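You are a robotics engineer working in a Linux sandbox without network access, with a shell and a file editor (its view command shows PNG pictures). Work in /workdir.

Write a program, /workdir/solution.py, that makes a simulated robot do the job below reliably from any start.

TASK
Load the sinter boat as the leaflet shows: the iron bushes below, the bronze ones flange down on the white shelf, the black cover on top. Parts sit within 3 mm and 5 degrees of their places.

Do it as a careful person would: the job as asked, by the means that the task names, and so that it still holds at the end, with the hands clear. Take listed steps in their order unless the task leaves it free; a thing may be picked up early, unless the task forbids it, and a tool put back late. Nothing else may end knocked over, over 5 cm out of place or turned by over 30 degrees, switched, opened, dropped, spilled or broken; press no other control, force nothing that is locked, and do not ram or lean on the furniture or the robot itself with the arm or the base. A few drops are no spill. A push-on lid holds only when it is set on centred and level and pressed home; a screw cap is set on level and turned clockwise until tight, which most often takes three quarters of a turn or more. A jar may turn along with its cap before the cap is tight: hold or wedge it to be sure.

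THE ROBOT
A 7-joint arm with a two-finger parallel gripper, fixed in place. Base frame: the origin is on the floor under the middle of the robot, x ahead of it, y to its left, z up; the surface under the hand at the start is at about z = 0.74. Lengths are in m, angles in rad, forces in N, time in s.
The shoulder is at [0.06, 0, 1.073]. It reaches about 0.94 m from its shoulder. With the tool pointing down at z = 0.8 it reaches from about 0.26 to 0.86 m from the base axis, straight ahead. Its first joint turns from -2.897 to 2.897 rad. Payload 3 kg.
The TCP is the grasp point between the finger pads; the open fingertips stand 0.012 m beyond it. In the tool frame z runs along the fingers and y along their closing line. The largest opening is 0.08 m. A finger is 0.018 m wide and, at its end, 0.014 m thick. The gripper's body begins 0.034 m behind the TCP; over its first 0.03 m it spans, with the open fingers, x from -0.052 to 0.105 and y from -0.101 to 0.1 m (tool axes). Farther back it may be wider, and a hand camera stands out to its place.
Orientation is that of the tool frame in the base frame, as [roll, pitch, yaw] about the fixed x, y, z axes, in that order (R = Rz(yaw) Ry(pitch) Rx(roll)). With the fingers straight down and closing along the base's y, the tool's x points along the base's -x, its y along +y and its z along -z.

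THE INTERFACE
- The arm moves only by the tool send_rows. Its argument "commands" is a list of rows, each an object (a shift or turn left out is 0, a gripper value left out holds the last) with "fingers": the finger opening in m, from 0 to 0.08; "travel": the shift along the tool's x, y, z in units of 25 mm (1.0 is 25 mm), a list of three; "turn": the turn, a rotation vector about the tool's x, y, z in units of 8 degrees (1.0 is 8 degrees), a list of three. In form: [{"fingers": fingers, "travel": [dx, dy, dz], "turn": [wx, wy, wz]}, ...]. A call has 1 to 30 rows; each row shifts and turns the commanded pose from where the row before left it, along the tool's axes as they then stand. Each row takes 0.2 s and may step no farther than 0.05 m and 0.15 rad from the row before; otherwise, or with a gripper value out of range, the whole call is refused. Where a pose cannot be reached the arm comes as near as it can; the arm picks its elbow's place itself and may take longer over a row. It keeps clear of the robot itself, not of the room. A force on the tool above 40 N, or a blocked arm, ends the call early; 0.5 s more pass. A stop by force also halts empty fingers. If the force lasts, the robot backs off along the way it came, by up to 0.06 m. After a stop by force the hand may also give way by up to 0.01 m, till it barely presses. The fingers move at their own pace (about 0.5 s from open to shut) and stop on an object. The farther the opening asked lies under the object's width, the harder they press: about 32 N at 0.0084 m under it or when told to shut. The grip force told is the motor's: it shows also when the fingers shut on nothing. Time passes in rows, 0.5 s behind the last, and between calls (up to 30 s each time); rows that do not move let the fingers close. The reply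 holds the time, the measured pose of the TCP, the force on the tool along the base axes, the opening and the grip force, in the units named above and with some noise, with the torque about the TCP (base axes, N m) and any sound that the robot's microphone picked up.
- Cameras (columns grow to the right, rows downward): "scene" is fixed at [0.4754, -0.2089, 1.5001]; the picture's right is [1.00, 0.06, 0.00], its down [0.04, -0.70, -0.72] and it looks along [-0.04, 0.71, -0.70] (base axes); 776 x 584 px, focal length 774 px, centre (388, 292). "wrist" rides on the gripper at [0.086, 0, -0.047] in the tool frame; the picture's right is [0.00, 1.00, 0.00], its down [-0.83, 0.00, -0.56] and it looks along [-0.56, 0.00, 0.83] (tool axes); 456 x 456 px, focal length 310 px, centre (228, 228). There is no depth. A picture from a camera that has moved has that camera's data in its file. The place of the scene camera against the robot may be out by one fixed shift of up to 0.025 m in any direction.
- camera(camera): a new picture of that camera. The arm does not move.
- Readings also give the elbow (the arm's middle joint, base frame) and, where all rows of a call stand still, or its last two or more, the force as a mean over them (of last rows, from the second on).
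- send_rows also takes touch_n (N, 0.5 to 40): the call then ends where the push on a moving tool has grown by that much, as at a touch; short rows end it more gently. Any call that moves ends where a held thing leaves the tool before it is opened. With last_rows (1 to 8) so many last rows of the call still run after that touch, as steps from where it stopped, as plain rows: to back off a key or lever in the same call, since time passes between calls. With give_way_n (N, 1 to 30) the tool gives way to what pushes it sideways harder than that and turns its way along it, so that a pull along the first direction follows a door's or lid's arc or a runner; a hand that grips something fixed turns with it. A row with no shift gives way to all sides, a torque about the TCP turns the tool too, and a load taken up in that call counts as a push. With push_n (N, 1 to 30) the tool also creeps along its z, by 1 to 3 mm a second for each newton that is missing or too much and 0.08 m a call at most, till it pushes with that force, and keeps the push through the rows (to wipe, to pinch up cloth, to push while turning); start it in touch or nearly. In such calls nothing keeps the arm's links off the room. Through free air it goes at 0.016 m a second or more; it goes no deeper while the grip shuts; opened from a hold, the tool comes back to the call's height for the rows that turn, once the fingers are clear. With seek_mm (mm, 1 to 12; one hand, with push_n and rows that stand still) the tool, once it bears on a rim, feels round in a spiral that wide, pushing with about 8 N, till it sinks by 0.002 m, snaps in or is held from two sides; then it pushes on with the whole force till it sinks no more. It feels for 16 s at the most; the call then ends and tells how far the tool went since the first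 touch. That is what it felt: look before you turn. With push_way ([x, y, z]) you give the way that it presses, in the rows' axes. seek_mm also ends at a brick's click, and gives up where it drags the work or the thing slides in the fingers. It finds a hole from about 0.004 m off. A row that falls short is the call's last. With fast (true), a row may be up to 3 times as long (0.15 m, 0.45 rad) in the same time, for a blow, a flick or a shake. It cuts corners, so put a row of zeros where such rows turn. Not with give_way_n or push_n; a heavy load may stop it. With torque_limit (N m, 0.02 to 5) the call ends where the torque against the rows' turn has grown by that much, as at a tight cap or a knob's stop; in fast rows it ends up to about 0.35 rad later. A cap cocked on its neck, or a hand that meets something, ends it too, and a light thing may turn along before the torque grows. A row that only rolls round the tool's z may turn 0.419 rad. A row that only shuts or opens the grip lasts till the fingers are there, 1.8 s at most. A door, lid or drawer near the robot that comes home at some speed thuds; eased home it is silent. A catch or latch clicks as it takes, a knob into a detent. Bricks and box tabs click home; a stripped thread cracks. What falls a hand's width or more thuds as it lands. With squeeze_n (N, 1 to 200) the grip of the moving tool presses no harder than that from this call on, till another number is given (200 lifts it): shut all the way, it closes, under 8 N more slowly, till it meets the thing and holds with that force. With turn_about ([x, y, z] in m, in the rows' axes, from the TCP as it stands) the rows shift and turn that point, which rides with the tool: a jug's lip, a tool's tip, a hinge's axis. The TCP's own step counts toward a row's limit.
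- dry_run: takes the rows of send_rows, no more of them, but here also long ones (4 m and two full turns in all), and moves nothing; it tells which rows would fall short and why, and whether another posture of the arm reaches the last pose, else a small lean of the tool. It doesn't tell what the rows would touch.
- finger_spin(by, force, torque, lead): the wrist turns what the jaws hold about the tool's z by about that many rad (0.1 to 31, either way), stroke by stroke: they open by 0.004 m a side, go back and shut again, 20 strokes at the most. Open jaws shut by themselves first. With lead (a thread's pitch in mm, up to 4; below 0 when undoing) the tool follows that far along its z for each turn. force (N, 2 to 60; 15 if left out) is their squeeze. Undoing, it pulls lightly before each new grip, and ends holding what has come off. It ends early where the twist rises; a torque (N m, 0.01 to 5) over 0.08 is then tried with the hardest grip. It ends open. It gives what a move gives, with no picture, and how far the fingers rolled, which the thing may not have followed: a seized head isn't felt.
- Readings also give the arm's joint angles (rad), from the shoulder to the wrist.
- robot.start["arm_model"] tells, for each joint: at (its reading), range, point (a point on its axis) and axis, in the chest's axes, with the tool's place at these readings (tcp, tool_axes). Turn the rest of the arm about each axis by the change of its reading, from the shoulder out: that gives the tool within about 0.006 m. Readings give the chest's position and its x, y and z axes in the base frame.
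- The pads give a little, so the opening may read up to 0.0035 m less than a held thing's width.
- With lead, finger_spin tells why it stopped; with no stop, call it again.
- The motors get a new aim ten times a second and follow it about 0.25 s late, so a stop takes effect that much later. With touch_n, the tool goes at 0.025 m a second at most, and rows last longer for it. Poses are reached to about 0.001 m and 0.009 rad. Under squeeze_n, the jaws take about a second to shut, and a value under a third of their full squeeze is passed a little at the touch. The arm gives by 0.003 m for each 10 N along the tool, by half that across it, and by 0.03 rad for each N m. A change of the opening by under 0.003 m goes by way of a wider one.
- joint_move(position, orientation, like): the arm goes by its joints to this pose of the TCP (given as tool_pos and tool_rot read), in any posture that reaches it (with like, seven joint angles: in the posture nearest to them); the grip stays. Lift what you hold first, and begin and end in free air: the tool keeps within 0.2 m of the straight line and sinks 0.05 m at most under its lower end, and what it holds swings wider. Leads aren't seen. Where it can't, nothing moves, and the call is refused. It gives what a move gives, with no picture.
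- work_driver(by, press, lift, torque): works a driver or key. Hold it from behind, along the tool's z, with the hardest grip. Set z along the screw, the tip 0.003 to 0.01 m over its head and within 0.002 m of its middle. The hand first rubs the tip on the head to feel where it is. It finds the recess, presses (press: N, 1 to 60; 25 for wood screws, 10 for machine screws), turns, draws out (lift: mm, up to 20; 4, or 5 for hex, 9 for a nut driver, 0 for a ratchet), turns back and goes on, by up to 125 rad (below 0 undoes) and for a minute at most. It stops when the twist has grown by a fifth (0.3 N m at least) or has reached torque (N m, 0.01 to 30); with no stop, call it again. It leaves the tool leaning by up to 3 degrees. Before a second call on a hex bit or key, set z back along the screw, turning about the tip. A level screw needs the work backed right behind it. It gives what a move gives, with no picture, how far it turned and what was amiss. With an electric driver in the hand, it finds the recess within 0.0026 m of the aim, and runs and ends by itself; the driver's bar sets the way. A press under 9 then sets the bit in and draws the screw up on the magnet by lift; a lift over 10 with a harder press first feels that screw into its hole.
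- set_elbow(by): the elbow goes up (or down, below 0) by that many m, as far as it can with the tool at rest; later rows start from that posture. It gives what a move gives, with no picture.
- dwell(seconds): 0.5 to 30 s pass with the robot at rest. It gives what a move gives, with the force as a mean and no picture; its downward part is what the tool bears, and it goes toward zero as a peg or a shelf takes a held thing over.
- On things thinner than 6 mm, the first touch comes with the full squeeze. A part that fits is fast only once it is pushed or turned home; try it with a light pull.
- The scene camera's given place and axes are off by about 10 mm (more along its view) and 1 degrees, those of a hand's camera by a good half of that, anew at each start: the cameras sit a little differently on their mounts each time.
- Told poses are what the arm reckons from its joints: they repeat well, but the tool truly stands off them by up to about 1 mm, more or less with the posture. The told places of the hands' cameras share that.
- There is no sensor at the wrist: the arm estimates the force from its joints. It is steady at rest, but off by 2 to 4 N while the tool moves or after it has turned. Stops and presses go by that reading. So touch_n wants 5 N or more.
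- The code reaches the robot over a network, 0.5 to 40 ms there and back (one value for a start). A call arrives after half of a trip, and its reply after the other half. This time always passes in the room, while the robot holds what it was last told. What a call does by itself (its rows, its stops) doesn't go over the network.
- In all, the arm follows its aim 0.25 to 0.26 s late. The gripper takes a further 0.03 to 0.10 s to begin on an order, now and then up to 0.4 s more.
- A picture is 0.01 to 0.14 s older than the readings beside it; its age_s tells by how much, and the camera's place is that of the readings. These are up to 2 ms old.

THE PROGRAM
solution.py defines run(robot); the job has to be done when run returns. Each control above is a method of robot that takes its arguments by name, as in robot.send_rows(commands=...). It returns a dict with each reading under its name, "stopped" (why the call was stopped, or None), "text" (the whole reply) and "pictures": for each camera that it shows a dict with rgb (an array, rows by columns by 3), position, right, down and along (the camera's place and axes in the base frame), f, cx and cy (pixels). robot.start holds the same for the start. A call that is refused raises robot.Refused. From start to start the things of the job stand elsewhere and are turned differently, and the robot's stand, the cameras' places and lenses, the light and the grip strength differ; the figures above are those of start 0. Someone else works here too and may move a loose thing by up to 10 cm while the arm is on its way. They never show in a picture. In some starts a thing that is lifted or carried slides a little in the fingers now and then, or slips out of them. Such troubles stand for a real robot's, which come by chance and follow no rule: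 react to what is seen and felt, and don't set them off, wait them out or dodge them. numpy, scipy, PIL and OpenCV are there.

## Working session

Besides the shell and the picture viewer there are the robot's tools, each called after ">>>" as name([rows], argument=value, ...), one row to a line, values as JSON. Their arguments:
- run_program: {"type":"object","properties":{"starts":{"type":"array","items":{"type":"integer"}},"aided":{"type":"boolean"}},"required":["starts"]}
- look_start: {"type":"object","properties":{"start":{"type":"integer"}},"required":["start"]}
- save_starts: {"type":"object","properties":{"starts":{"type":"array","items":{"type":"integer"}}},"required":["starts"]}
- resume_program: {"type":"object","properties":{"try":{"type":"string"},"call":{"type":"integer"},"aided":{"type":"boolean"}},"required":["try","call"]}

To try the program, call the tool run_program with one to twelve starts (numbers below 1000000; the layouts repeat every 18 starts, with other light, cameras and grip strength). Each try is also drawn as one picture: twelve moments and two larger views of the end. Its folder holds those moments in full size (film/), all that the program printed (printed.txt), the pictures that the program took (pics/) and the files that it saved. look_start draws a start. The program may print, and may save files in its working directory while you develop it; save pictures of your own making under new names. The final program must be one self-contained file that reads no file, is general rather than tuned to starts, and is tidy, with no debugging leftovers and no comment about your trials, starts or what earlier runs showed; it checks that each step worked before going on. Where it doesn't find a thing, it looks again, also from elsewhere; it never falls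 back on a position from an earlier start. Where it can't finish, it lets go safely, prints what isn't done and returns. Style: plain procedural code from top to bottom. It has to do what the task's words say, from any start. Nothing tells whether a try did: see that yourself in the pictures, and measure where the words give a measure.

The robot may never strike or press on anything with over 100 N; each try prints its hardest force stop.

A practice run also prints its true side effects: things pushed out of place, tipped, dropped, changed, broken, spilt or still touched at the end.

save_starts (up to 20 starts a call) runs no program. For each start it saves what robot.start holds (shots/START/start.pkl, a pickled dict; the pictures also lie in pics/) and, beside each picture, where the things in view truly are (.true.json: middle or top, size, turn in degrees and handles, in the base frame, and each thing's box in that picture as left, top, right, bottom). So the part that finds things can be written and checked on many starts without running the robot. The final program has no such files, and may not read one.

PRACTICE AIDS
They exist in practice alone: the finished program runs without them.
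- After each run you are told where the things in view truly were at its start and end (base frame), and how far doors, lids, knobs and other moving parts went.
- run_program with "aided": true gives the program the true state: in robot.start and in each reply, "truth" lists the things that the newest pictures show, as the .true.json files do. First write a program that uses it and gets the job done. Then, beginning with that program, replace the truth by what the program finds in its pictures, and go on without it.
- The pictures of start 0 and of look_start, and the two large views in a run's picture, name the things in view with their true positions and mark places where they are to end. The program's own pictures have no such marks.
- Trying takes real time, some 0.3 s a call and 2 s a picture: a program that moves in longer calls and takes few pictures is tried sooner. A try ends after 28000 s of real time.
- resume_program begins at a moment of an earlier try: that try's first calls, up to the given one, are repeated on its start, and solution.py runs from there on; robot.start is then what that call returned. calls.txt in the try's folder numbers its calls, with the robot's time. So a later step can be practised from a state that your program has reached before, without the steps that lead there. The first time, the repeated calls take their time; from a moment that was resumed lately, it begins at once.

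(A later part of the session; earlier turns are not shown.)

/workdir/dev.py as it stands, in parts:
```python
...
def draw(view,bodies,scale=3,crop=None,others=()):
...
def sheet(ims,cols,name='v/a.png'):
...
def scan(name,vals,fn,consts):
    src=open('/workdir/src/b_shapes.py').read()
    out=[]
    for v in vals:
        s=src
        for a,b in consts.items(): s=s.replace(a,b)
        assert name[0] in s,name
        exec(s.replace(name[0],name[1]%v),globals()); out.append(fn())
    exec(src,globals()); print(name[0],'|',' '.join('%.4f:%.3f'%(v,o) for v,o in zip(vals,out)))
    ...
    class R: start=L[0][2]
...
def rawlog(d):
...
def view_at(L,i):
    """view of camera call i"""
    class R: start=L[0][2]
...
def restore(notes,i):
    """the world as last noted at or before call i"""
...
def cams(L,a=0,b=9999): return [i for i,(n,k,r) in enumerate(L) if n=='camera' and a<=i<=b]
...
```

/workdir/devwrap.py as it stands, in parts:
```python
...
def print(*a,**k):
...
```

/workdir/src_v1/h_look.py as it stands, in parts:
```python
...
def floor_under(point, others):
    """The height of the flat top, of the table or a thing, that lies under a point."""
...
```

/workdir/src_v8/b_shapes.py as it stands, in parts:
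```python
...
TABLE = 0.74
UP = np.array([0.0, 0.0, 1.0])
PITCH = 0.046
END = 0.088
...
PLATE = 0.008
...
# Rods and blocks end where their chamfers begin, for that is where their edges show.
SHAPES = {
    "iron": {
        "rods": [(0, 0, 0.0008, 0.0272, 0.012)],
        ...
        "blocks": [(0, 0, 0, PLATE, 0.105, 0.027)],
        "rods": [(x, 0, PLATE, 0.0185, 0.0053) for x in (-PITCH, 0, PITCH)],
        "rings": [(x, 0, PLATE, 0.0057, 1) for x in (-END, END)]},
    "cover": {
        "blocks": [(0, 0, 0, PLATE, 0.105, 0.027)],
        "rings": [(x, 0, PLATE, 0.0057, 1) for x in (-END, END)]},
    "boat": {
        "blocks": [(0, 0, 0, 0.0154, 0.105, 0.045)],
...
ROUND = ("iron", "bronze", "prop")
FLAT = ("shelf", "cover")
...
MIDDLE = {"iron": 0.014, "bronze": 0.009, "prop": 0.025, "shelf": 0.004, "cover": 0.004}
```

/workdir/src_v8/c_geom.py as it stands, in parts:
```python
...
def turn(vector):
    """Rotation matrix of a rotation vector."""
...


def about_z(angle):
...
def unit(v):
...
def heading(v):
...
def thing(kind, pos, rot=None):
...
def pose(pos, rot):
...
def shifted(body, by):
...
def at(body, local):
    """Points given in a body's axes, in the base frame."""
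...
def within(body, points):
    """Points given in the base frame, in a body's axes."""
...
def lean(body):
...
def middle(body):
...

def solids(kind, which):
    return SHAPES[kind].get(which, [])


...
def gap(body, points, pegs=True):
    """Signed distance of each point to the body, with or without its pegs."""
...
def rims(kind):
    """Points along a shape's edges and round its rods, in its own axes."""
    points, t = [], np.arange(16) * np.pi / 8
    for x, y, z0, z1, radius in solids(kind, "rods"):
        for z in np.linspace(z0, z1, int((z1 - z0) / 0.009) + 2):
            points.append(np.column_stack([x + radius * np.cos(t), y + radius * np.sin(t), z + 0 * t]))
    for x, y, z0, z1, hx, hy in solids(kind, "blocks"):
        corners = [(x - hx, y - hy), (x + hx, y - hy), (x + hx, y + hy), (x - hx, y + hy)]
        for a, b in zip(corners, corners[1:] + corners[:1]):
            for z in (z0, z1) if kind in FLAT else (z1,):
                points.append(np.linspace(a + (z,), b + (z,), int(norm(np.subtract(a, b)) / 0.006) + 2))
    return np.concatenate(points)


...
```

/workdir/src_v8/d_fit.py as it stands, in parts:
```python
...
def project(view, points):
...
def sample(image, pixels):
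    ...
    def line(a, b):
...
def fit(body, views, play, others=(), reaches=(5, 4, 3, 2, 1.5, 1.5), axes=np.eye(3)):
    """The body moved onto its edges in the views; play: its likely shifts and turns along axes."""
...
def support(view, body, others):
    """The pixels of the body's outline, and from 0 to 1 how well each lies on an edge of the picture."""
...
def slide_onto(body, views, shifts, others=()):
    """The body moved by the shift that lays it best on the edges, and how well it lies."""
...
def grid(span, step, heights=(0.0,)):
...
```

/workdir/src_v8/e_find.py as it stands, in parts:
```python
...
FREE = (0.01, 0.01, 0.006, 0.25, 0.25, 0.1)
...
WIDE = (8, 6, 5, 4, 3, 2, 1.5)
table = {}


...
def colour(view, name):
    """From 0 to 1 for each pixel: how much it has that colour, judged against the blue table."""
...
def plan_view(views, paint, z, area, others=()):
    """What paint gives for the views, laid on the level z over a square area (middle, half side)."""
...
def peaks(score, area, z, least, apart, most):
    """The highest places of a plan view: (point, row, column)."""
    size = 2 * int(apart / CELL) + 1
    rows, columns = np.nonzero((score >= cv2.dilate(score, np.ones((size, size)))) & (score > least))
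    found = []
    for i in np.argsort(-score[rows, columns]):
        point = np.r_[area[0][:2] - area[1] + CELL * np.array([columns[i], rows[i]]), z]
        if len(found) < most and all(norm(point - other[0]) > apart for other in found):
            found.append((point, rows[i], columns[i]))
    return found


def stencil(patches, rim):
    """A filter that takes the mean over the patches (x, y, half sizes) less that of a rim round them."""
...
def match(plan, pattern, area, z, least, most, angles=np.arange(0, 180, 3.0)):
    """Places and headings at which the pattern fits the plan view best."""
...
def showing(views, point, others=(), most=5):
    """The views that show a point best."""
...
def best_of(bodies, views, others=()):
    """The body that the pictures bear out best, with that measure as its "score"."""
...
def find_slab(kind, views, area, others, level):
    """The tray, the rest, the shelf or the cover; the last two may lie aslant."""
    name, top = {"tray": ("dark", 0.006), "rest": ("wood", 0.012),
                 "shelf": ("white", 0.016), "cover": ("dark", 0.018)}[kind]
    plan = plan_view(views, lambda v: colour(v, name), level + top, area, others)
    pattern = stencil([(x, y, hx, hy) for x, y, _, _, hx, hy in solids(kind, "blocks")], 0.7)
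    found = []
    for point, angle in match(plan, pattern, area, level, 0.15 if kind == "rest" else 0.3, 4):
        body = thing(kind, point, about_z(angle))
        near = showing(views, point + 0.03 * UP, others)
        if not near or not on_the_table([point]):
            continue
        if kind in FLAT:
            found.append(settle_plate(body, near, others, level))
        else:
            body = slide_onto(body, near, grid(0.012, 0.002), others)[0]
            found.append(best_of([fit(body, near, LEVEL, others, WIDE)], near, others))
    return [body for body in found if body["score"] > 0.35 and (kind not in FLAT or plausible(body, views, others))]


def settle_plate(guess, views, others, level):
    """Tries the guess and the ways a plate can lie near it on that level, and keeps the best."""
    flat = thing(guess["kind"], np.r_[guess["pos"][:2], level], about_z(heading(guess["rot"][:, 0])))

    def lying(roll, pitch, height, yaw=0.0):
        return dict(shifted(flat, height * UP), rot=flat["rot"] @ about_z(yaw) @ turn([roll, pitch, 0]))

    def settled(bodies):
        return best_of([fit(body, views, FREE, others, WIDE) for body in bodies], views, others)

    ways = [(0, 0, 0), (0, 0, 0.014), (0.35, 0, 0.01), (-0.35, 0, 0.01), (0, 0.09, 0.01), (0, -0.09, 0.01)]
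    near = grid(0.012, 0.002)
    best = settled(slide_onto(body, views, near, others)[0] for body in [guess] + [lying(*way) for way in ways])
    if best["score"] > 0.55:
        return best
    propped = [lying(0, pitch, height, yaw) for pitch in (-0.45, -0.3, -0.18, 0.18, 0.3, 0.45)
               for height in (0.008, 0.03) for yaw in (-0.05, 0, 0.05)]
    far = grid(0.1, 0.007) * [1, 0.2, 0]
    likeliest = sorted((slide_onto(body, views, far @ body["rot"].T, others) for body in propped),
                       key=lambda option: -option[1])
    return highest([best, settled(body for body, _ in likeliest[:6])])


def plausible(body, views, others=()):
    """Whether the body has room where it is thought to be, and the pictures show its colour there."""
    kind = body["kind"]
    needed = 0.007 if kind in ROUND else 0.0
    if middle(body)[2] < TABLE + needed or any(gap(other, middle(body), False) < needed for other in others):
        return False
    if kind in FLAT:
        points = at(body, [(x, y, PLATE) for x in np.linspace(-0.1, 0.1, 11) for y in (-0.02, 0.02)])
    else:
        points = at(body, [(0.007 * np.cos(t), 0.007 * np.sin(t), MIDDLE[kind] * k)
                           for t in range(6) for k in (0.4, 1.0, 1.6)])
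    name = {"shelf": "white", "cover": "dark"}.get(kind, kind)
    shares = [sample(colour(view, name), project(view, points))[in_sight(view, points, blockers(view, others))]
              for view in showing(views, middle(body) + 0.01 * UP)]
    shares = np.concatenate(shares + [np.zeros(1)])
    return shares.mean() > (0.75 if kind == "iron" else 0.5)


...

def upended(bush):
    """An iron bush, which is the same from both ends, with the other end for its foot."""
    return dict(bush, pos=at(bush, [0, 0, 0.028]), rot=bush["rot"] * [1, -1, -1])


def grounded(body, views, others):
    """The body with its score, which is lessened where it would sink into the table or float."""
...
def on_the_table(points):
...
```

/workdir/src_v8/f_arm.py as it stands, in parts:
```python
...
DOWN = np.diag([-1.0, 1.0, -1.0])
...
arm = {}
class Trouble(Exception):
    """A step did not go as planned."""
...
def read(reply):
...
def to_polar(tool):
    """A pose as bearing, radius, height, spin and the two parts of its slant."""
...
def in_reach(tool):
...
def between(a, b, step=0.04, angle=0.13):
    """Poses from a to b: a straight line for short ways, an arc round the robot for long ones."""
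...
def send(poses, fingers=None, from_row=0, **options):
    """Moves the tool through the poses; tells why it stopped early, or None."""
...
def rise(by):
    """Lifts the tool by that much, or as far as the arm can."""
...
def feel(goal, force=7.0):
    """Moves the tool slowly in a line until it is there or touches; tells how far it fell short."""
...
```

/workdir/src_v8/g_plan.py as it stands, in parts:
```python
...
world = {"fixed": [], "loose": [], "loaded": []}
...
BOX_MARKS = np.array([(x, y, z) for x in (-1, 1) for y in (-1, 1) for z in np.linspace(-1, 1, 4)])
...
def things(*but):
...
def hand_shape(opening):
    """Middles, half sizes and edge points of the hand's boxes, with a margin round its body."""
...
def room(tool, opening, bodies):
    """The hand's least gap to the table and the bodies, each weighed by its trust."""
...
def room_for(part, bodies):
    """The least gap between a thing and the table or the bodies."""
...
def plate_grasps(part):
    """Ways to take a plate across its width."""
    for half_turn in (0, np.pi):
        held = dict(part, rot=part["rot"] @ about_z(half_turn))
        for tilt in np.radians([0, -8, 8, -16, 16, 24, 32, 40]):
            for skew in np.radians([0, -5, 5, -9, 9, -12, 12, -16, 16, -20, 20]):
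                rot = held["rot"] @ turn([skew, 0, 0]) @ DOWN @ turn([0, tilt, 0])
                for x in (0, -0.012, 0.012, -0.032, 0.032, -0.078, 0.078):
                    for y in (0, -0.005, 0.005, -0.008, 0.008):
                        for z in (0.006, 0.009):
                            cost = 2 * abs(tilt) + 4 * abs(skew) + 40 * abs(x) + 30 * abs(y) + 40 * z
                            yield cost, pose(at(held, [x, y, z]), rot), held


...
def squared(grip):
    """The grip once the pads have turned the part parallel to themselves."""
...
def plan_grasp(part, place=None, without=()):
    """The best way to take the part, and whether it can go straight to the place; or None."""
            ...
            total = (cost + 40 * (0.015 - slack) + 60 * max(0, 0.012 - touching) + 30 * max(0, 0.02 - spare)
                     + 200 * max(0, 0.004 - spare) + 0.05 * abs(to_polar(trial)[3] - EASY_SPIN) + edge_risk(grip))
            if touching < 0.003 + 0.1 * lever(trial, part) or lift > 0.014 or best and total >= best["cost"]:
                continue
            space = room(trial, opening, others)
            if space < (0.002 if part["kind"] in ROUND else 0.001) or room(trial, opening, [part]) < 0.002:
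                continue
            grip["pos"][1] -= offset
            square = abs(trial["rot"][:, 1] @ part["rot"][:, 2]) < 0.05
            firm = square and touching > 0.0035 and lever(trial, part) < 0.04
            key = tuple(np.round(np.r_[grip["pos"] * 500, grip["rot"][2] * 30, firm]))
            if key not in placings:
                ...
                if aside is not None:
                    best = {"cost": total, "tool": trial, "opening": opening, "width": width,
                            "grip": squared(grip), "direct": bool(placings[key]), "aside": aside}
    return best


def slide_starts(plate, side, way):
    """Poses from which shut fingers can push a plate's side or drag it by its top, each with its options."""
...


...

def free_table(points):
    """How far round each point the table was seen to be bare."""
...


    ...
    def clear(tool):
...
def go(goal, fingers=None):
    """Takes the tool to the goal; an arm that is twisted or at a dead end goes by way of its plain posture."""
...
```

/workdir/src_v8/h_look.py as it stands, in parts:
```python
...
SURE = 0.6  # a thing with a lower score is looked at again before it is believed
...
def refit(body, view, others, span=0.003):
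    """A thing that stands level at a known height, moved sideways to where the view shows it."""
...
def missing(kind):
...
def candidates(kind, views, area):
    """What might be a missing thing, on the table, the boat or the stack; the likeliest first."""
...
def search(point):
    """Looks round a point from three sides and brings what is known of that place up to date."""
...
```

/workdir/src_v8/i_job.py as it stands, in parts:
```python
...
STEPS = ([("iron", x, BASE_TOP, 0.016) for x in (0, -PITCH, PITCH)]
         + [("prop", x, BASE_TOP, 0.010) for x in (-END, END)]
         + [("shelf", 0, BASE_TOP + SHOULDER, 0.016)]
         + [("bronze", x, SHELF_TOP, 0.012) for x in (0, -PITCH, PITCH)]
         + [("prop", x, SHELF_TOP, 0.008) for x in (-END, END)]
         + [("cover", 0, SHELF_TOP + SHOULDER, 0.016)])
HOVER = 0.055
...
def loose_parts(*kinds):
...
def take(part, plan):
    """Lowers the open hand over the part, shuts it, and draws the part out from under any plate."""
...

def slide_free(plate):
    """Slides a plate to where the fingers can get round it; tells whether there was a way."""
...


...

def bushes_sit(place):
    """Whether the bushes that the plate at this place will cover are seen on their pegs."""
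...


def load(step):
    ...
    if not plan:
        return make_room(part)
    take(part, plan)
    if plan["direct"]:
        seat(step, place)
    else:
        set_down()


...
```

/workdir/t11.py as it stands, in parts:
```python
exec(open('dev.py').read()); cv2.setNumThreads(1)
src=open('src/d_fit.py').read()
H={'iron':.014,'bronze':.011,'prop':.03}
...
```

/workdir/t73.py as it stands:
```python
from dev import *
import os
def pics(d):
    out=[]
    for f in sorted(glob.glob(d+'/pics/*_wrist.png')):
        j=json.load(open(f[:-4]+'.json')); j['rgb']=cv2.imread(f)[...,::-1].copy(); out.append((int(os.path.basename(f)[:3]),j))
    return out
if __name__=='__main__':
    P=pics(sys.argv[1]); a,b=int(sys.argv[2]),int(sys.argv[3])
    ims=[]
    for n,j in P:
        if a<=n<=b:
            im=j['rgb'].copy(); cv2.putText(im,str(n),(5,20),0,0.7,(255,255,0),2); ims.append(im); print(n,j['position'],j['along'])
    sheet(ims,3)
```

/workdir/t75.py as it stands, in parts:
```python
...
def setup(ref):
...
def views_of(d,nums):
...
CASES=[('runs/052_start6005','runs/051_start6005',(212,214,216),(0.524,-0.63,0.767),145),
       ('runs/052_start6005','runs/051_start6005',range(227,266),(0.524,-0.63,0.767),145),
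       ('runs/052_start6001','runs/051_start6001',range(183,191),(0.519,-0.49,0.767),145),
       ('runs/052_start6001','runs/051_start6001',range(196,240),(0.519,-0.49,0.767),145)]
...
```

View /workdir/v/b.png

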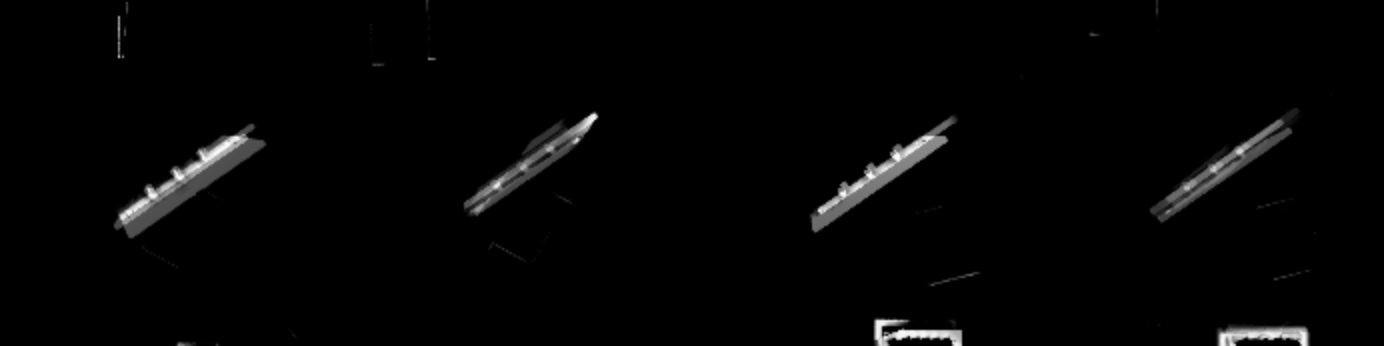

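```bash
cd /workdir && python3 - <<'EOF'
import re
def sub(f,a,b):
    s=open(f).read(); assert s.count(a)==1,(f,a,s.count(a)); open(f,'w').write(s.replace(a,b))
sub('src/b_shapes.py','''        "rods": [(x, 0, PLATE, 0.0185, 0.0053) for x in (-PITCH, 0, PITCH)],
        "rings": [(x, 0, PLATE, 0.0057, 1) for x in (-END, END)]},
    "cover": {
        "blocks": [(0, 0, 0, PLATE, 0.105, 0.027)],
        "rings": [(x, 0, PLATE, 0.0057, 1) for x in (-END, END)]},
''','''        "rods": SHELF_PEGS,
        "rings": PLATE_HOLES},
    "cover": {
        "blocks": [(0, 0, 0, PLATE, 0.105, 0.027)],
        "rings": PLATE_HOLES},
    "pegs": {"rods": SHELF_PEGS},
''')
sub('src/b_shapes.py','''SHAPES = {
''','''SHELF_PEGS = [(x, 0, PLATE, 0.0185, 0.0053) for x in (-PITCH, 0, PITCH)]
PLATE_HOLES = [(x, 0, z, 0.0057, facing) for x in (-END, END) for z, facing in ((PLATE, 1), (0, -1))]
SHAPES = {
''')
sub('src/d_fit.py','''        for a, b in zip(corners, corners[1:] + corners[:1]):
            line(a + (z1,), b + (z1,))
''','''        face = z0 if kind in FLAT and eye[2] < 0 else z1
        for a, b in zip(corners, corners[1:] + corners[:1]):
            line(a + (face,), b + (face,))
''')
sub('src/e_find.py','''def upended(bush):
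    """An iron bush, which is the same from both ends, with the other end for its foot."""
    return dict(bush, pos=at(bush, [0, 0, 0.028]), rot=bush["rot"] * [1, -1, -1])


''','')
sub('src/c_geom.py','''def solids(kind, which):''','''def upended(body):
    """An iron bush or a plate that takes the same room with its other face for its foot."""
    return dict(body, pos=at(body, [0, 0, 2 * MIDDLE[body["kind"]]]), rot=body["rot"] * [1, -1, -1])


def levelled(body, z):
    """The body standing level at that height."""
    return thing(body["kind"], np.r_[body["pos"][:2], z], about_z(heading(body["rot"][:, 0])))


def solids(kind, which):''')
sub('src/e_find.py','''def settle_plate(guess, views, others, level):
    """Tries the guess and the ways a plate can lie near it on that level, and keeps the best."""
    flat = thing(guess["kind"], np.r_[guess["pos"][:2], level], about_z(heading(guess["rot"][:, 0])))
''','''def find_on_edge(kind, views, area, others, level):
    """The shelf or the cover standing on a long edge, by its upper edge."""
    plan = plan_view(views, lambda view: colour(view, PLATE_COLOUR[kind]), level + 0.054, area, others)
    found = []
    for point, angle in match(plan, stencil([(0, 0, 0.105, 0.004)], 0.7), area, level + 0.027, 0.25, 3):
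        body = thing(kind, point, about_z(angle) @ turn([np.pi / 2, 0, 0]))
        near = showing(views, point + 0.03 * UP, others)
        if near and on_the_table([point]):
            body = slide_onto(facing_right(body, near, others), near, grid(0.024, 0.002), others)[0]
            found.append(settle_plate(body, near, others, level))
    return [body for body in found if body["score"] > 0.35 and plausible(body, views, others)]


def facing_right(plate, views, others):
    """The plate or its upended twin; where the shelf lies steeply, its pegs tell which it is."""
    def signs_of_pegs(body):
        blocking = list(others) + [dict(body, kind="cover")]
        return sum((support(view, dict(body, kind="pegs"), blocking)[1] - 0.15).sum() for view in views)

    steep = plate["kind"] == "shelf" and abs(plate["rot"][2, 1]) > 0.3
    return max((plate, upended(plate)), key=signs_of_pegs if steep else lambda body: -lean(body))


def settle_plate(guess, views, others, level):
    """Tries the guess and the ways a plate can lie near it on that level, and keeps the best."""
    flat = levelled(guess, level)
''')
sub('src/e_find.py','''        return best_of([fit(body, views, FREE, others, WIDE) for body in bodies], views, others)

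    ways''','''        fitted = (fit(body, views, FREE, others, WIDE) for body in bodies)
        return best_of([facing_right(body, views, others) for body in fitted], views, others)

    ways''')
sub('src/e_find.py','''    name, top = {"tray": ("dark", 0.006), "rest": ("wood", 0.012),
                 "shelf": ("white", 0.016), "cover": ("dark", 0.018)}[kind]
    plan = plan_view(views, lambda v: colour(v, name), level + top, area, others)
''','''    top = {"tray": 0.006, "rest": 0.012, "shelf": 0.016, "cover": 0.018}[kind]
    plan = plan_view(views, lambda view: colour(view, PAINT[kind]), level + top, area, others)
''')
sub('src/e_find.py','PLATE_COLOUR[kind]','PAINT[kind]')
sub('src/e_find.py','''    name = {"shelf": "white", "cover": "dark"}.get(kind, kind)
''','''    name = PAINT.get(kind, kind)
''')
sub('src/e_find.py','''table = {}
''','''PAINT = {"tray": "dark", "rest": "wood", "shelf": "white", "cover": "dark"}
table = {}
''')
sub('src/h_look.py','''    found = []
    for level, where in levels:
        if missing(kind) > sum(body["score"] > SURE for body in found):
            found += (find_round if kind in ROUND else find_slab)(kind, views, where, things(), level)
''','''    finders = [find_round] if kind in ROUND else [find_slab, find_on_edge] if kind in FLAT else [find_slab]
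    found = []
    for finder, (level, where) in itertools.product(finders, levels):
        if missing(kind) > sum(body["score"] > SURE for body in found):
            found += finder(kind, views, where, things(), level)
''')
EOF
grep -n 'about_z(heading(.*\["rot"\]\[:, 0\]))' src/*.py
cat > t76.py <<'EOF'
from t75 import *
ims=[]
for ref,d,nums,c,yaw in CASES:
    setup(ref); V=views_of(d,nums if d[-1]=='5' or len(nums)>10 else (182,184,187)); area=(np.array(c),0.26)
    t=time.time(); r=candidates('shelf',V,area)
    print([((middle(b)-c).round(3),round(np.degrees(lean(b))),b['rot'][:,2].round(2),round(b['score'],2)) for b in r],'%.1fs'%(time.time()-t))
    if r: ims+=[draw(v,r[:1],2,(middle(r[0]),220)) for v in showing(V,np.array(c))[:3]]
sheet(ims,3)
EOF
python3 t76.py
```

```text
src/c_geom.py:80:    return thing(body["kind"], np.r_[body["pos"][:2], z], about_z(heading(body["rot"][:, 0])))
src/h_look.py:161:    boat = thing("boat", np.r_[boat["pos"][:2], TABLE + 0.004], about_z(heading(boat["rot"][:, 0])))
src/h_look.py:188:    return thing("boat", np.r_[boat["pos"][:2], TABLE + 0.004], about_z(heading(boat["rot"][:, 0]))), close
src/i_job.py:120:        found = thing(found["kind"], np.r_[found["pos"][:2], level], about_z(heading(found["rot"][:, 0])))
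src/i_job.py:206:        part = thing(part["kind"], np.r_[part["pos"][:2], TABLE], about_z(heading(part["rot"][:, 0])))
[(array([ 0.005,  0.005, -0.   ]), 90, array([-0.57, -0.82, -0.  ]), np.float64(0.66))] 6.3s
[(array([0.004, 0.006, 0.   ]), 90, array([-0.57, -0.82, -0.  ]), np.float64(0.62))] 6.2s
[(array([ 0.005,  0.005, -0.   ]), 90, array([0.57, 0.82, 0.  ]), np.float64(0.71))] 2.2s
[(array([ 0.005,  0.005, -0.   ]), 90, array([-0.57, -0.82,  0.  ]), np.float64(0.68))] 2.2s
```

View /workdir/v/a.png

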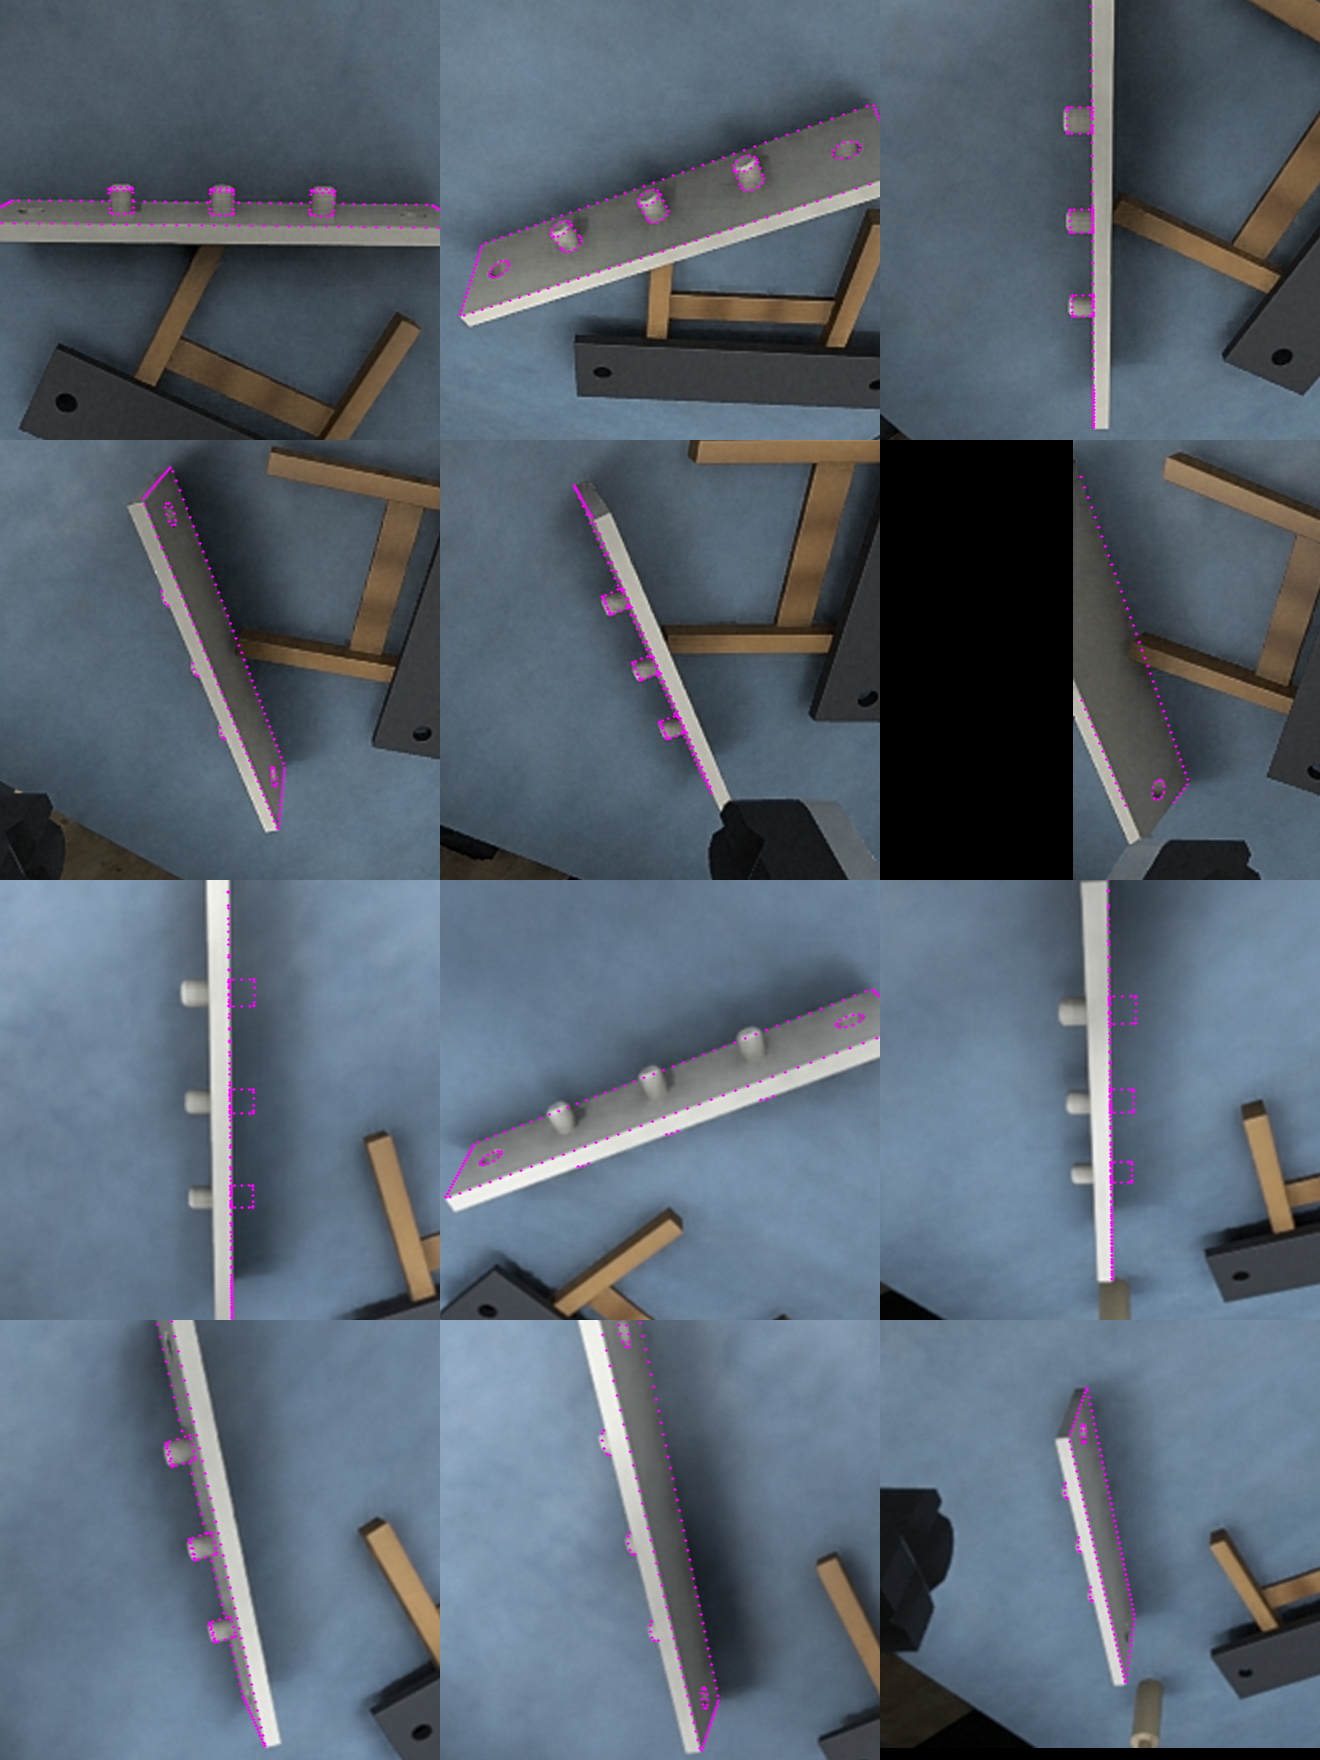

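```bash
cd /workdir && cat > t77.py <<'EOF'
from t75 import *
def ev(b,V,others):
    out=[]
    for body in (b,upended(b)):
        s=np.concatenate([support(v,dict(body,kind='pegs'),list(others)+[dict(body,kind='cover')])[1] for v in V]+[np.zeros(1)])
        out.append('n%d m%.2f'%(len(s),s.mean()))
    return out
for ref,d,nums,c,yaw in CASES:
    setup(ref); V=views_of(d,nums if d[-1]=='5' or len(nums)>10 else (182,184,187)); area=(np.array(c),0.26)
    r=find_on_edge('shelf',V,area,things(),TABLE)
    for b in r:
        near=showing(V,middle(b))
        print(middle(b).round(4),b['rot'][:,2].round(2),round(b['score'],2),ev(b,near,things()),[ev(b,[v],things()) for v in near])
for d in ['runs/052_start6001','runs/052_start6005','runs/048_start3013','runs/048_start4003','runs/048_start4039','runs/043_start3053','runs/044_start3071','runs/043_start3049','runs/043_start3067']:
    L,N=rawlog(d); arm.clear(); view_at(L,2); c0=[c for c,t,s in N if t=='found'][0]; restore(N,c0)
    b=[b for b in world['loose'] if b['kind']=='shelf'][0]
    V=[view_at(L,i) for i in cams(L,0,c0)]; near=showing(V,middle(b))
    c1=[c for c,t,s in N if t=='took' and s[3]['kind']=='shelf'][0]
    V2=[view_at(L,i) for i in cams(L,0,c1)[-3:]]
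    b2=settle_plate(b,V2,things(b),TABLE)
    print(d,round(np.degrees(lean(b))),round(b['score'],2),ev(b,near,things(b)),'| close',round(np.degrees(lean(b2))),round(b2['score'],2),ev(b2,V2,things(b)))
EOF
python3 t77.py
```

```text
[ 0.5287 -0.6247  0.7667] [-0.57 -0.82 -0.  ] 0.66 ['n337 m0.49', 'n105 m0.04'] [['n112 m0.32', 'n43 m0.07'], ['n116 m0.63', 'n63 m0.03'], ['n111 m0.50', 'n1 m0.00']]
[ 0.5277 -0.6241  0.7674] [-0.57 -0.82 -0.  ] 0.62 ['n140 m0.41', 'n302 m0.07'] [['n19 m0.58', 'n91 m0.09'], ['n99 m0.38', 'n48 m0.02'], ['n1 m0.00', 'n74 m0.03'], ['n1 m0.00', 'n65 m0.11'], ['n24 m0.34', 'n28 m0.05']]
[ 0.5239 -0.4848  0.7669] [0.57 0.82 0.  ] 0.71 ['n247 m0.46', 'n234 m0.36'] [['n116 m0.41', 'n62 m0.35'], ['n16 m0.69', 'n112 m0.39'], ['n117 m0.46', 'n62 m0.31']]
[ 0.5241 -0.4847  0.7667] [-0.57 -0.82  0.  ] 0.68 ['n196 m0.30', 'n323 m0.15'] [['n107 m0.31', 'n47 m0.03'], ['n32 m0.35', 'n107 m0.06'], ['n19 m0.40', 'n70 m0.08'], ['n41 m0.18', 'n71 m0.50'], ['n1 m0.00', 'n32 m0.01']]
runs/052_start6001 22 0.75 ['n375 m0.52', 'n1 m0.00'] | close 23 0.73 ['n539 m0.61', 'n1 m0.00']
runs/052_start6005 20 0.77 ['n288 m0.52', 'n1 m0.00'] | close 20 0.78 ['n508 m0.60', 'n1 m0.00']
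runs/048_start3013 22 0.71 ['n378 m0.47', 'n17 m0.01'] | close 23 0.65 ['n495 m0.51', 'n1 m0.00']
runs/048_start4003 22 0.79 ['n391 m0.58', 'n1 m0.00'] | close 23 0.78 ['n538 m0.64', 'n1 m0.00']
runs/048_start4039 22 0.73 ['n344 m0.49', 'n1 m0.00'] | close 23 0.75 ['n510 m0.60', 'n1 m0.00']
runs/043_start3053 20 0.79 ['n329 m0.57', 'n1 m0.00'] | close 20 0.78 ['n510 m0.62', 'n1 m0.00']
runs/044_start3071 19 0.7 ['n303 m0.45', 'n1 m0.00'] | close 20 0.69 ['n559 m0.53', 'n1 m0.00']
runs/043_start3049 23 0.8 ['n391 m0.58', 'n1 m0.00'] | close 23 0.79 ['n526 m0.66', 'n1 m0.00']
runs/043_start3067 22 0.69 ['n399 m0.47', 'n1 m0.00'] | close 23 0.67 ['n549 m0.55', 'n1 m0.00']
```

```bash
cd /workdir && python3 - <<'EOF'
def sub(f,a,b):
    s=open(f).read(); assert s.count(a)==1,(f,a,s.count(a)); open(f,'w').write(s.replace(a,b))
sub('src/e_find.py','''        blocking = list(others) + [dict(body, kind="cover")]
        return sum((support(view, dict(body, kind="pegs"), blocking)[1] - 0.15).sum() for view in views)
''','''        blocking, tips = list(others) + [dict(body, kind="cover")], at(body, [(x, 0, 0.015) for x, *_ in SHELF_PEGS])
        return sum((support(view, dict(body, kind="pegs"), blocking)[1] - 0.15).sum()
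                   + 20 * sample(colour(view, "white"), project(view, tips)).sum() for view in views)
''')
sub('src/h_look.py','''boat = thing("boat", np.r_[boat["pos"][:2], TABLE + 0.004], about_z(heading(boat["rot"][:, 0])))''','boat = levelled(boat, TABLE + 0.004)')
sub('src/h_look.py','''return thing("boat", np.r_[boat["pos"][:2], TABLE + 0.004], about_z(heading(boat["rot"][:, 0]))), close''','return levelled(boat, TABLE + 0.004), close')
sub('src/i_job.py','''        found = thing(found["kind"], np.r_[found["pos"][:2], level], about_z(heading(found["rot"][:, 0])))
        found = refit(found, views[-1], others)
''','''        found = refit(levelled(found, level), views[-1], others)
''')
sub('src/i_job.py','''thing(part["kind"], np.r_[part["pos"][:2], TABLE], about_z(heading(part["rot"][:, 0])))''','levelled(part, TABLE)')

s=open('src/g_plan.py').read()
a=s.index('def slide_starts'); b=s.index('def free_table')
s=s[:a]+'''def pushing(point, way, spin, tilt):
    """The pose in which the shut fingers reach along the way as far as a point, and down as far as it."""
    rot = about_z(heading(way) + spin) @ DOWN @ turn([0, tilt, 0])
    tips = hand_shape(0.0)[2][:2 * len(BOX_MARKS)] @ rot.T
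    return pose(point - (tips @ way).max() * way - tips[:, 2].min() * UP, rot)


def free_path(path, plate, others):
    """Whether the shut hand can come down beside the plate, and pass along the path clear of the others."""
    return (all(room(shifted(path[0], lift * UP), 0.0, [plate]) > 0.001 for lift in (0, 0.01, 0.02, 0.03))
            and all(room(tool, 0.0, others) > 0.002 for tool in path) and in_reach(path[0]) and in_reach(path[-1]))


def slide_paths(plate, side, shifts, others):
    """Paths on which shut fingers can push a plate's side or drag it by its top, each with its options."""
    way = unit(shifts[-1])
    beside = np.r_[(side - 0.004 * way)[:2], floor_under(side + 0.004 * UP, others) + 0.002]
    for spin, tilt in itertools.product(np.pi / 2 * np.arange(4), (0, 0.3, -0.3)):
        starts = [(pushing(beside, way, spin, tilt), {"touch_n": 12})]
        if not tilt and middle(plate)[2] < TABLE + PLATE:
            starts.append((dict(starts[0][0], pos=at(plate, [PITCH / 2, 0, PLATE + 0.014])), {"push_n": 8}))
        for first, options in starts:
            path = [shifted(first, shift) for shift in shifts]
            if free_path(path, plate, others):
                yield path, options


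def plan_slide(plate):
    """The path and options of a slide after which the plate can be taken squarely, and where it ends; or None."""
    others = things(plate)
    sides = [((x, y, 0), (0, -y, 0)) for x in (0, -0.035, 0.035) for y in (-0.027, 0.027)]
    sides += [((x, 0, 0), (-x, 0, 0)) for x in (-0.105, 0.105)]
    points = at(plate, [point for point, _ in sides])
    for length, (side, inward) in itertools.product((0.03, 0.045, 0.06, 0.09, 0.13, 0.18), sides):
        shifts = np.outer(np.linspace(0, length, 12), unit(plate["rot"] @ inward * [1, 1, 0]))
        gaps = [room_for(shifted(plate, shift + 0.002 * UP), others) for shift in shifts]
        if min(gaps) < min(0, gaps[0]) - 0.002 or not on_the_table(points + shifts[-1]):
            continue
        drops = all(room_for(shifted(levelled(plate, TABLE + 0.002), shift), others) > 0 for shift in shifts[7:])
        ended = shifted(levelled(plate, TABLE) if drops else plate, shifts[-1])
        found = next(slide_paths(plate, at(plate, side), shifts, others), None)
        grasp = found and plan_grasp(ended, None, [plate])
        if grasp and grasp["cost"] < 10 and not grasp["askew"]:
            return found + (ended,)
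    return None


def plan_roll(plate):
    """The path and options of a push that tips a plate over its lower edge onto its back, and where it ends."""
    others = things(plate)
    for body in [plate] + ([upended(plate)] if plate["kind"] == "cover" else []):
        pivot = at(body, [0, -np.copysign(0.027, body["rot"][2, 1]), PLATE])
        axis = unit(np.cross(body["rot"][:, 2], at(body, [0, 0, PLATE]) - pivot))
        way, angle = unit(np.cross(UP, axis)), np.pi - lean(body)
        ended = levelled(shifted(body, pivot - body["pos"] + 0.04 * way), pivot[2])
        if room_for(shifted(ended, 0.017 * UP), others) < 0 or not on_the_table([ended["pos"] + 0.03 * way]):
            continue
        arc = [(-0.044 * np.cos(t), 0.044 * np.sin(t) - 0.012) for t in np.arange(angle, 1.6, 0.15)]
        track = [(-0.056 * np.cos(angle) - 0.008, max(0.002, 0.044 * np.sin(angle) - 0.016))]
        track += [(x, max(z, 0.002)) for x, z in arc] + [(0.025, 0.034)]
        for x, (spin, tilt) in itertools.product((PITCH / 2, -PITCH / 2), ((0, 0.78), (np.pi, 0.78), (0, 0), (np.pi, 0))):
            path = [pushing(pivot + x * axis + ahead * way + up * UP, way, spin, tilt) for ahead, up in track]
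            if free_path(path, body, others):
                return path, {"touch_n": 12}, ended
    return None


'''+s[b:]
open('src/g_plan.py','w').write(s)
EOF
python3 t76.py; python3 - <<'EOF'
import os; os.chdir('/workdir')
exec(open('dev.py').read())
for tilt in (0.78,-0.78):
    rot=DOWN@turn([0,tilt,0]); print(tilt,'z',rot[:,2],'camera',rot@[0.086,0,-0.047])
EOF
```

```text
[(array([ 0.005,  0.005, -0.   ]), 90, array([-0.57, -0.82, -0.  ]), np.float64(0.66))] 6.5s
[(array([0.004, 0.006, 0.   ]), 90, array([-0.57, -0.82, -0.  ]), np.float64(0.62))] 6.5s
[(array([ 0.005,  0.005, -0.   ]), 90, array([-0.57, -0.82, -0.  ]), np.float64(0.65))] 2.4s
[(array([ 0.005,  0.005, -0.   ]), 90, array([-0.57, -0.82,  0.  ]), np.float64(0.68))] 2.6s
0.78 z [-0.7033  0.     -0.7109] camera [-0.0281  0.      0.0939]
-0.78 z [ 0.7033  0.     -0.7109] camera [-0.0942  0.     -0.0271]
```

```bash
cd /workdir && python3 - <<'EOF'
def sub(f,a,b):
    s=open(f).read(); assert s.count(a)==1,(f,a,s.count(a)); open(f,'w').write(s.replace(a,b))
s=open('src/g_plan.py').read()
a=s.index('def plan_roll'); b=s.index('def free_table')
s=s[:a]+'''def plan_roll(plate, without=()):
    """Likewise for a push that tips a plate, which is on edge or on its pegs, over its lower edge onto its back."""
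    others = things(plate, *without)
    for body in [plate] + ([upended(plate)] if plate["kind"] == "cover" else []):
        pivot = at(body, [0, -np.copysign(0.027, body["rot"][2, 1]), PLATE])
        way, angle = unit(body["rot"][:, 2] * [-1, -1, 0]), min(np.pi - lean(body), np.pi / 2)
        ended = levelled(dict(body, pos=pivot + 0.04 * way), pivot[2])
        if room_for(shifted(ended, 0.017 * UP), others) < 0 or not on_the_table([ended["pos"] + 0.03 * way]):
            continue
        edge = [pivot + 0.054 * (np.sin(t) * UP - np.cos(t) * way) for t in np.linspace(angle, np.pi / 2, 8)]
        track = [edge[0] - 0.008 * way] + [point + 0.009 * way for point in edge] + [edge[-1] + 0.025 * way]
        slants = [(k * np.pi / 2, 0) for k in range(4) if angle > 1.2] + [(np.pi, np.pi / 4)]
        for (spin, tilt), x in itertools.product(slants, (PITCH / 2, -PITCH / 2)):
            points = np.maximum(track + x * body["rot"][:, 0] - 0.022 * UP, [-9, -9, TABLE + 0.002])
            path = [pushing(point, way, spin, tilt) for point in points]
            if free_path(path, body, others):
                return path, {"touch_n": 12}, ended
    return None


'''+s[b:]
open('src/g_plan.py','w').write(s)
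sub('src/g_plan.py','''                for x in (0, -0.012, 0.012, -0.032, 0.032, -0.078, 0.078):
''','''                for x in (0, -0.012, 0.012, -0.032, 0.032, -0.078, 0.078) if rot[2, 2] < -0.4 else ():
''')
sub('src/g_plan.py','''            square = abs(trial["rot"][:, 1] @ part["rot"][:, 2]) < 0.05
            firm = square and touching''','''            skew = abs(trial["rot"][:, 1] @ part["rot"][:, 2])
            firm = skew < 0.05 and touching''')
sub('src/g_plan.py','''                            "grip": squared(grip), "direct": bool(placings[key]), "aside": aside}
''','''                            "grip": squared(grip), "direct": bool(placings[key]), "aside": aside,
                            "askew": part["kind"] in FLAT and skew > 0.18}
''')
s=open('src/i_job.py').read()
a=s.index('def slide_free'); b=s.index('def bushes_sit')
s=s[:a]+'''def toppled(part):
    return part["kind"] in FLAT and lean(part) > 1.3


def nudge(plate):
    """Slides a plate to where the fingers can take it squarely, or tips it flat; tells whether there was a way."""
    plan = plan_roll(plate) if toppled(plate) else plan_slide(plate)
    if plan:
        path, options, ended = plan
        go(shifted(path[0], HOVER * UP), 0.0)
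        if feel(path[0]) > 0.003:
            raise Trouble("the hand touched something on its way down")
        send(path[:1] * 3 + [tool for a, b in zip(path, path[1:]) for tool in between(a, b, 0.004)], **options)
        plate.update(shifted(ended, (arm["tool"]["pos"] - path[-1]["pos"]) * [1, 1, 0]), nudged=True)
        rise(HOVER)
        search(plate["pos"])
    return bool(plan)


def make_room(part):
    """Clears the way to a part that cannot be taken: nudges it, moves a neighbour or the top of the stack."""
    if part["kind"] in FLAT and nudge(part):
        return
    planner = plan_roll if toppled(part) else plan_grasp
    neighbours = [other for other in loose_parts(*MIDDLE) if other is not part and gap(other, middle(part)) < 0.13]
    neighbours.sort(key=lambda other: (not planner(part, without=[other]), gap(other, middle(part))))
    stack = sorted(world["loaded"], key=lambda body: STEPS.index(body["step"]))
    part["hemmed"] = bool(planner(part, without=neighbours + stack))
    if not part["hemmed"] or not any(map(put_aside, neighbours + stack[-1:])):
        raise Trouble("there is no way to take the %s" % part["kind"])


'''+s[b:]
open('src/i_job.py','w').write(s)
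sub('src/i_job.py','''        return make_room(part)
    take(part, plan)
''','''        return make_room(part)
    if plan["askew"] and not part.get("nudged") and nudge(part):
        return
    take(part, plan)
''')
EOF
grep -n "slide_free\|slide_starts\|plan_slide" *.py src/*.py | grep -v solution
cat > t78.py <<'EOF'
from t75 import *
def show(tag,plate,plan,t):
    if not plan: print(tag,'NONE %.1fs'%(time.time()-t)); return
    path,o,e=plan
    print(tag,'start in plate',within(levelled(plate,TABLE),path[0]['pos']).round(3),'tool z',path[0]['rot'][:,2].round(2),'spin %.1f'%to_polar(path[0])[3],'moves',((path[-1]['pos']-path[0]['pos'])@levelled(plate,TABLE)['rot']).round(3),o,'ends lean %d z %.3f'%(np.degrees(lean(e)),e['pos'][2]),'%.1fs'%(time.time()-t))
for ref,d,nums,c,yaw in CASES[::2]:
    setup(ref); V=views_of(d,nums if d[-1]=='5' or len(nums)>10 else (182,184,187)); area=(np.array(c),0.26)
    b=candidates('shelf',V,area)[0]; world['loose'].append(b)
    t=time.time(); print(plan_grasp(b),'%.1fs'%(time.time()-t)); t=time.time(); show(d,b,plan_roll(b),t)
    # the same on its pegs
    pv=at(b,[0,-np.copysign(0.027,b['rot'][2,1]),PLATE]); R=turn(np.radians(63)*unit(np.cross(UP,b['rot'][:,2])))
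    b.update(pos=pv+R@(b['pos']-pv),rot=R@b['rot']); t=time.time(); show('  on pegs, lean %d'%np.degrees(lean(b)),b,plan_roll(b),t)
for d in ['runs/052_start6001','runs/052_start6005','runs/048_start3013','runs/048_start4003','runs/048_start4039','runs/043_start3053','runs/044_start3071','runs/043_start3049','runs/043_start3067']:
    L,N=rawlog(d); arm.clear(); view_at(L,2); c0=[c for c,t,s in N if t=='found'][0]
    c1=[c for c,t,s in N if t=='took' and s[3]['kind']=='shelf'][0]; restore(N,c1-1)
    b=[b for b in world['loose'] if b['kind']=='shelf'][0]
    b.update(settle_plate(b,[view_at(L,i) for i in cams(L,0,c1)[-3:]],things(b),TABLE)); arm['held']=None
    p=plan_grasp(b); t=time.time(); show('%s roll %d askew %s'%(d,np.degrees(np.arcsin(b['rot'][2,1])),p and p['askew']),b,plan_slide(b),t)
EOF
python3 t78.py
```

```text
t32.py:6:    r=plan_slide(p); print(r and (r[0]["pos"],r[1],r[2],to_polar(r[0])),time.time()-t)
t34.py:10:    S=[(o,room(f,0,[plate])>0.001,in_reach(f),min(room(shifted(f,s),0,others) for s in shifts)) for f,o in slide_starts(plate,side,way)]
t37.py:16:        out.append('%.1f/%d'%(g['cost'],1000*lever(g['tool'],part)) if g else 'NONE'+('+slide' if plan_slide(part) else ''))
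src/g_plan.py:305:def plan_slide(plate):
src/i_job.py:276:    plan = plan_roll(plate) if toppled(plate) else plan_slide(plate)
None 0.0s
runs/051_start6005 start in plate [0.023 0.026 0.044] tool z [ 0.  0. -1.] spin 1.9 moves [ 0.    -0.033  0.   ] {'touch_n': 12} ends lean 0 z 0.740 0.1s
  on pegs, lean 153 NONE 0.1s
None 0.0s
runs/051_start6001 start in plate [0.023 0.026 0.044] tool z [ 0.  0. -1.] spin 1.8 moves [ 0.    -0.033  0.   ] {'touch_n': 12} ends lean 0 z 0.740 0.0s
  on pegs, lean 153 start in plate [0.023 0.051 0.018] tool z [ 0.4   0.58 -0.71] spin -1.3 moves [ 0.    -0.081  0.029] {'touch_n': 12} ends lean 0 z 0.740 0.0s
runs/052_start6001 roll -22 askew True start in plate [ 0.    -0.038  0.014] tool z [ 0.  0. -1.] spin -1.3 moves [-0.    0.03  0.  ] {'touch_n': 12} ends lean 0 z 0.740 9.1s
runs/052_start6005 roll -19 askew True start in plate [ 0.035 -0.039  0.014] tool z [ 0.  0. -1.] spin -1.3 moves [-0.    0.03  0.  ] {'touch_n': 12} ends lean 0 z 0.740 5.5s
runs/048_start3013 roll -22 askew True start in plate [ 0.    -0.038  0.014] tool z [ 0.  0. -1.] spin -1.3 moves [-0.    0.03  0.  ] {'touch_n': 12} ends lean 0 z 0.740 8.9s
runs/048_start4003 roll -22 askew True start in plate [ 0.    -0.038  0.014] tool z [ 0.  0. -1.] spin -1.3 moves [-0.    0.03  0.  ] {'touch_n': 12} ends lean 0 z 0.740 8.6s
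runs/048_start4039 roll -22 askew True start in plate [ 0.    -0.038  0.014] tool z [ 0.  0. -1.] spin -1.3 moves [-0.    0.03  0.  ] {'touch_n': 12} ends lean 0 z 0.740 8.5s
runs/043_start3053 roll -19 askew True start in plate [-0.035 -0.042  0.016] tool z [-0.17 -0.24 -0.96] spin -1.3 moves [-0.    0.03  0.  ] {'touch_n': 12} ends lean 0 z 0.740 5.3s
runs/044_start3071 roll -19 askew True start in plate [-0.035 -0.042  0.016] tool z [-0.17 -0.24 -0.96] spin -1.3 moves [-0.    0.03  0.  ] {'touch_n': 12} ends lean 0 z 0.740 5.1s
runs/043_start3049 roll -22 askew True start in plate [ 0.    -0.038  0.014] tool z [ 0.  0. -1.] spin -1.3 moves [-0.    0.03  0.  ] {'touch_n': 12} ends lean 0 z 0.740 6.3s
runs/043_start3067 roll -22 askew True start in plate [ 0.    -0.038  0.014] tool z [ 0.  0. -1.] spin -1.3 moves [-0.    0.03  0.  ] {'touch_n': 12} ends lean 0 z 0.740 5.8s
```

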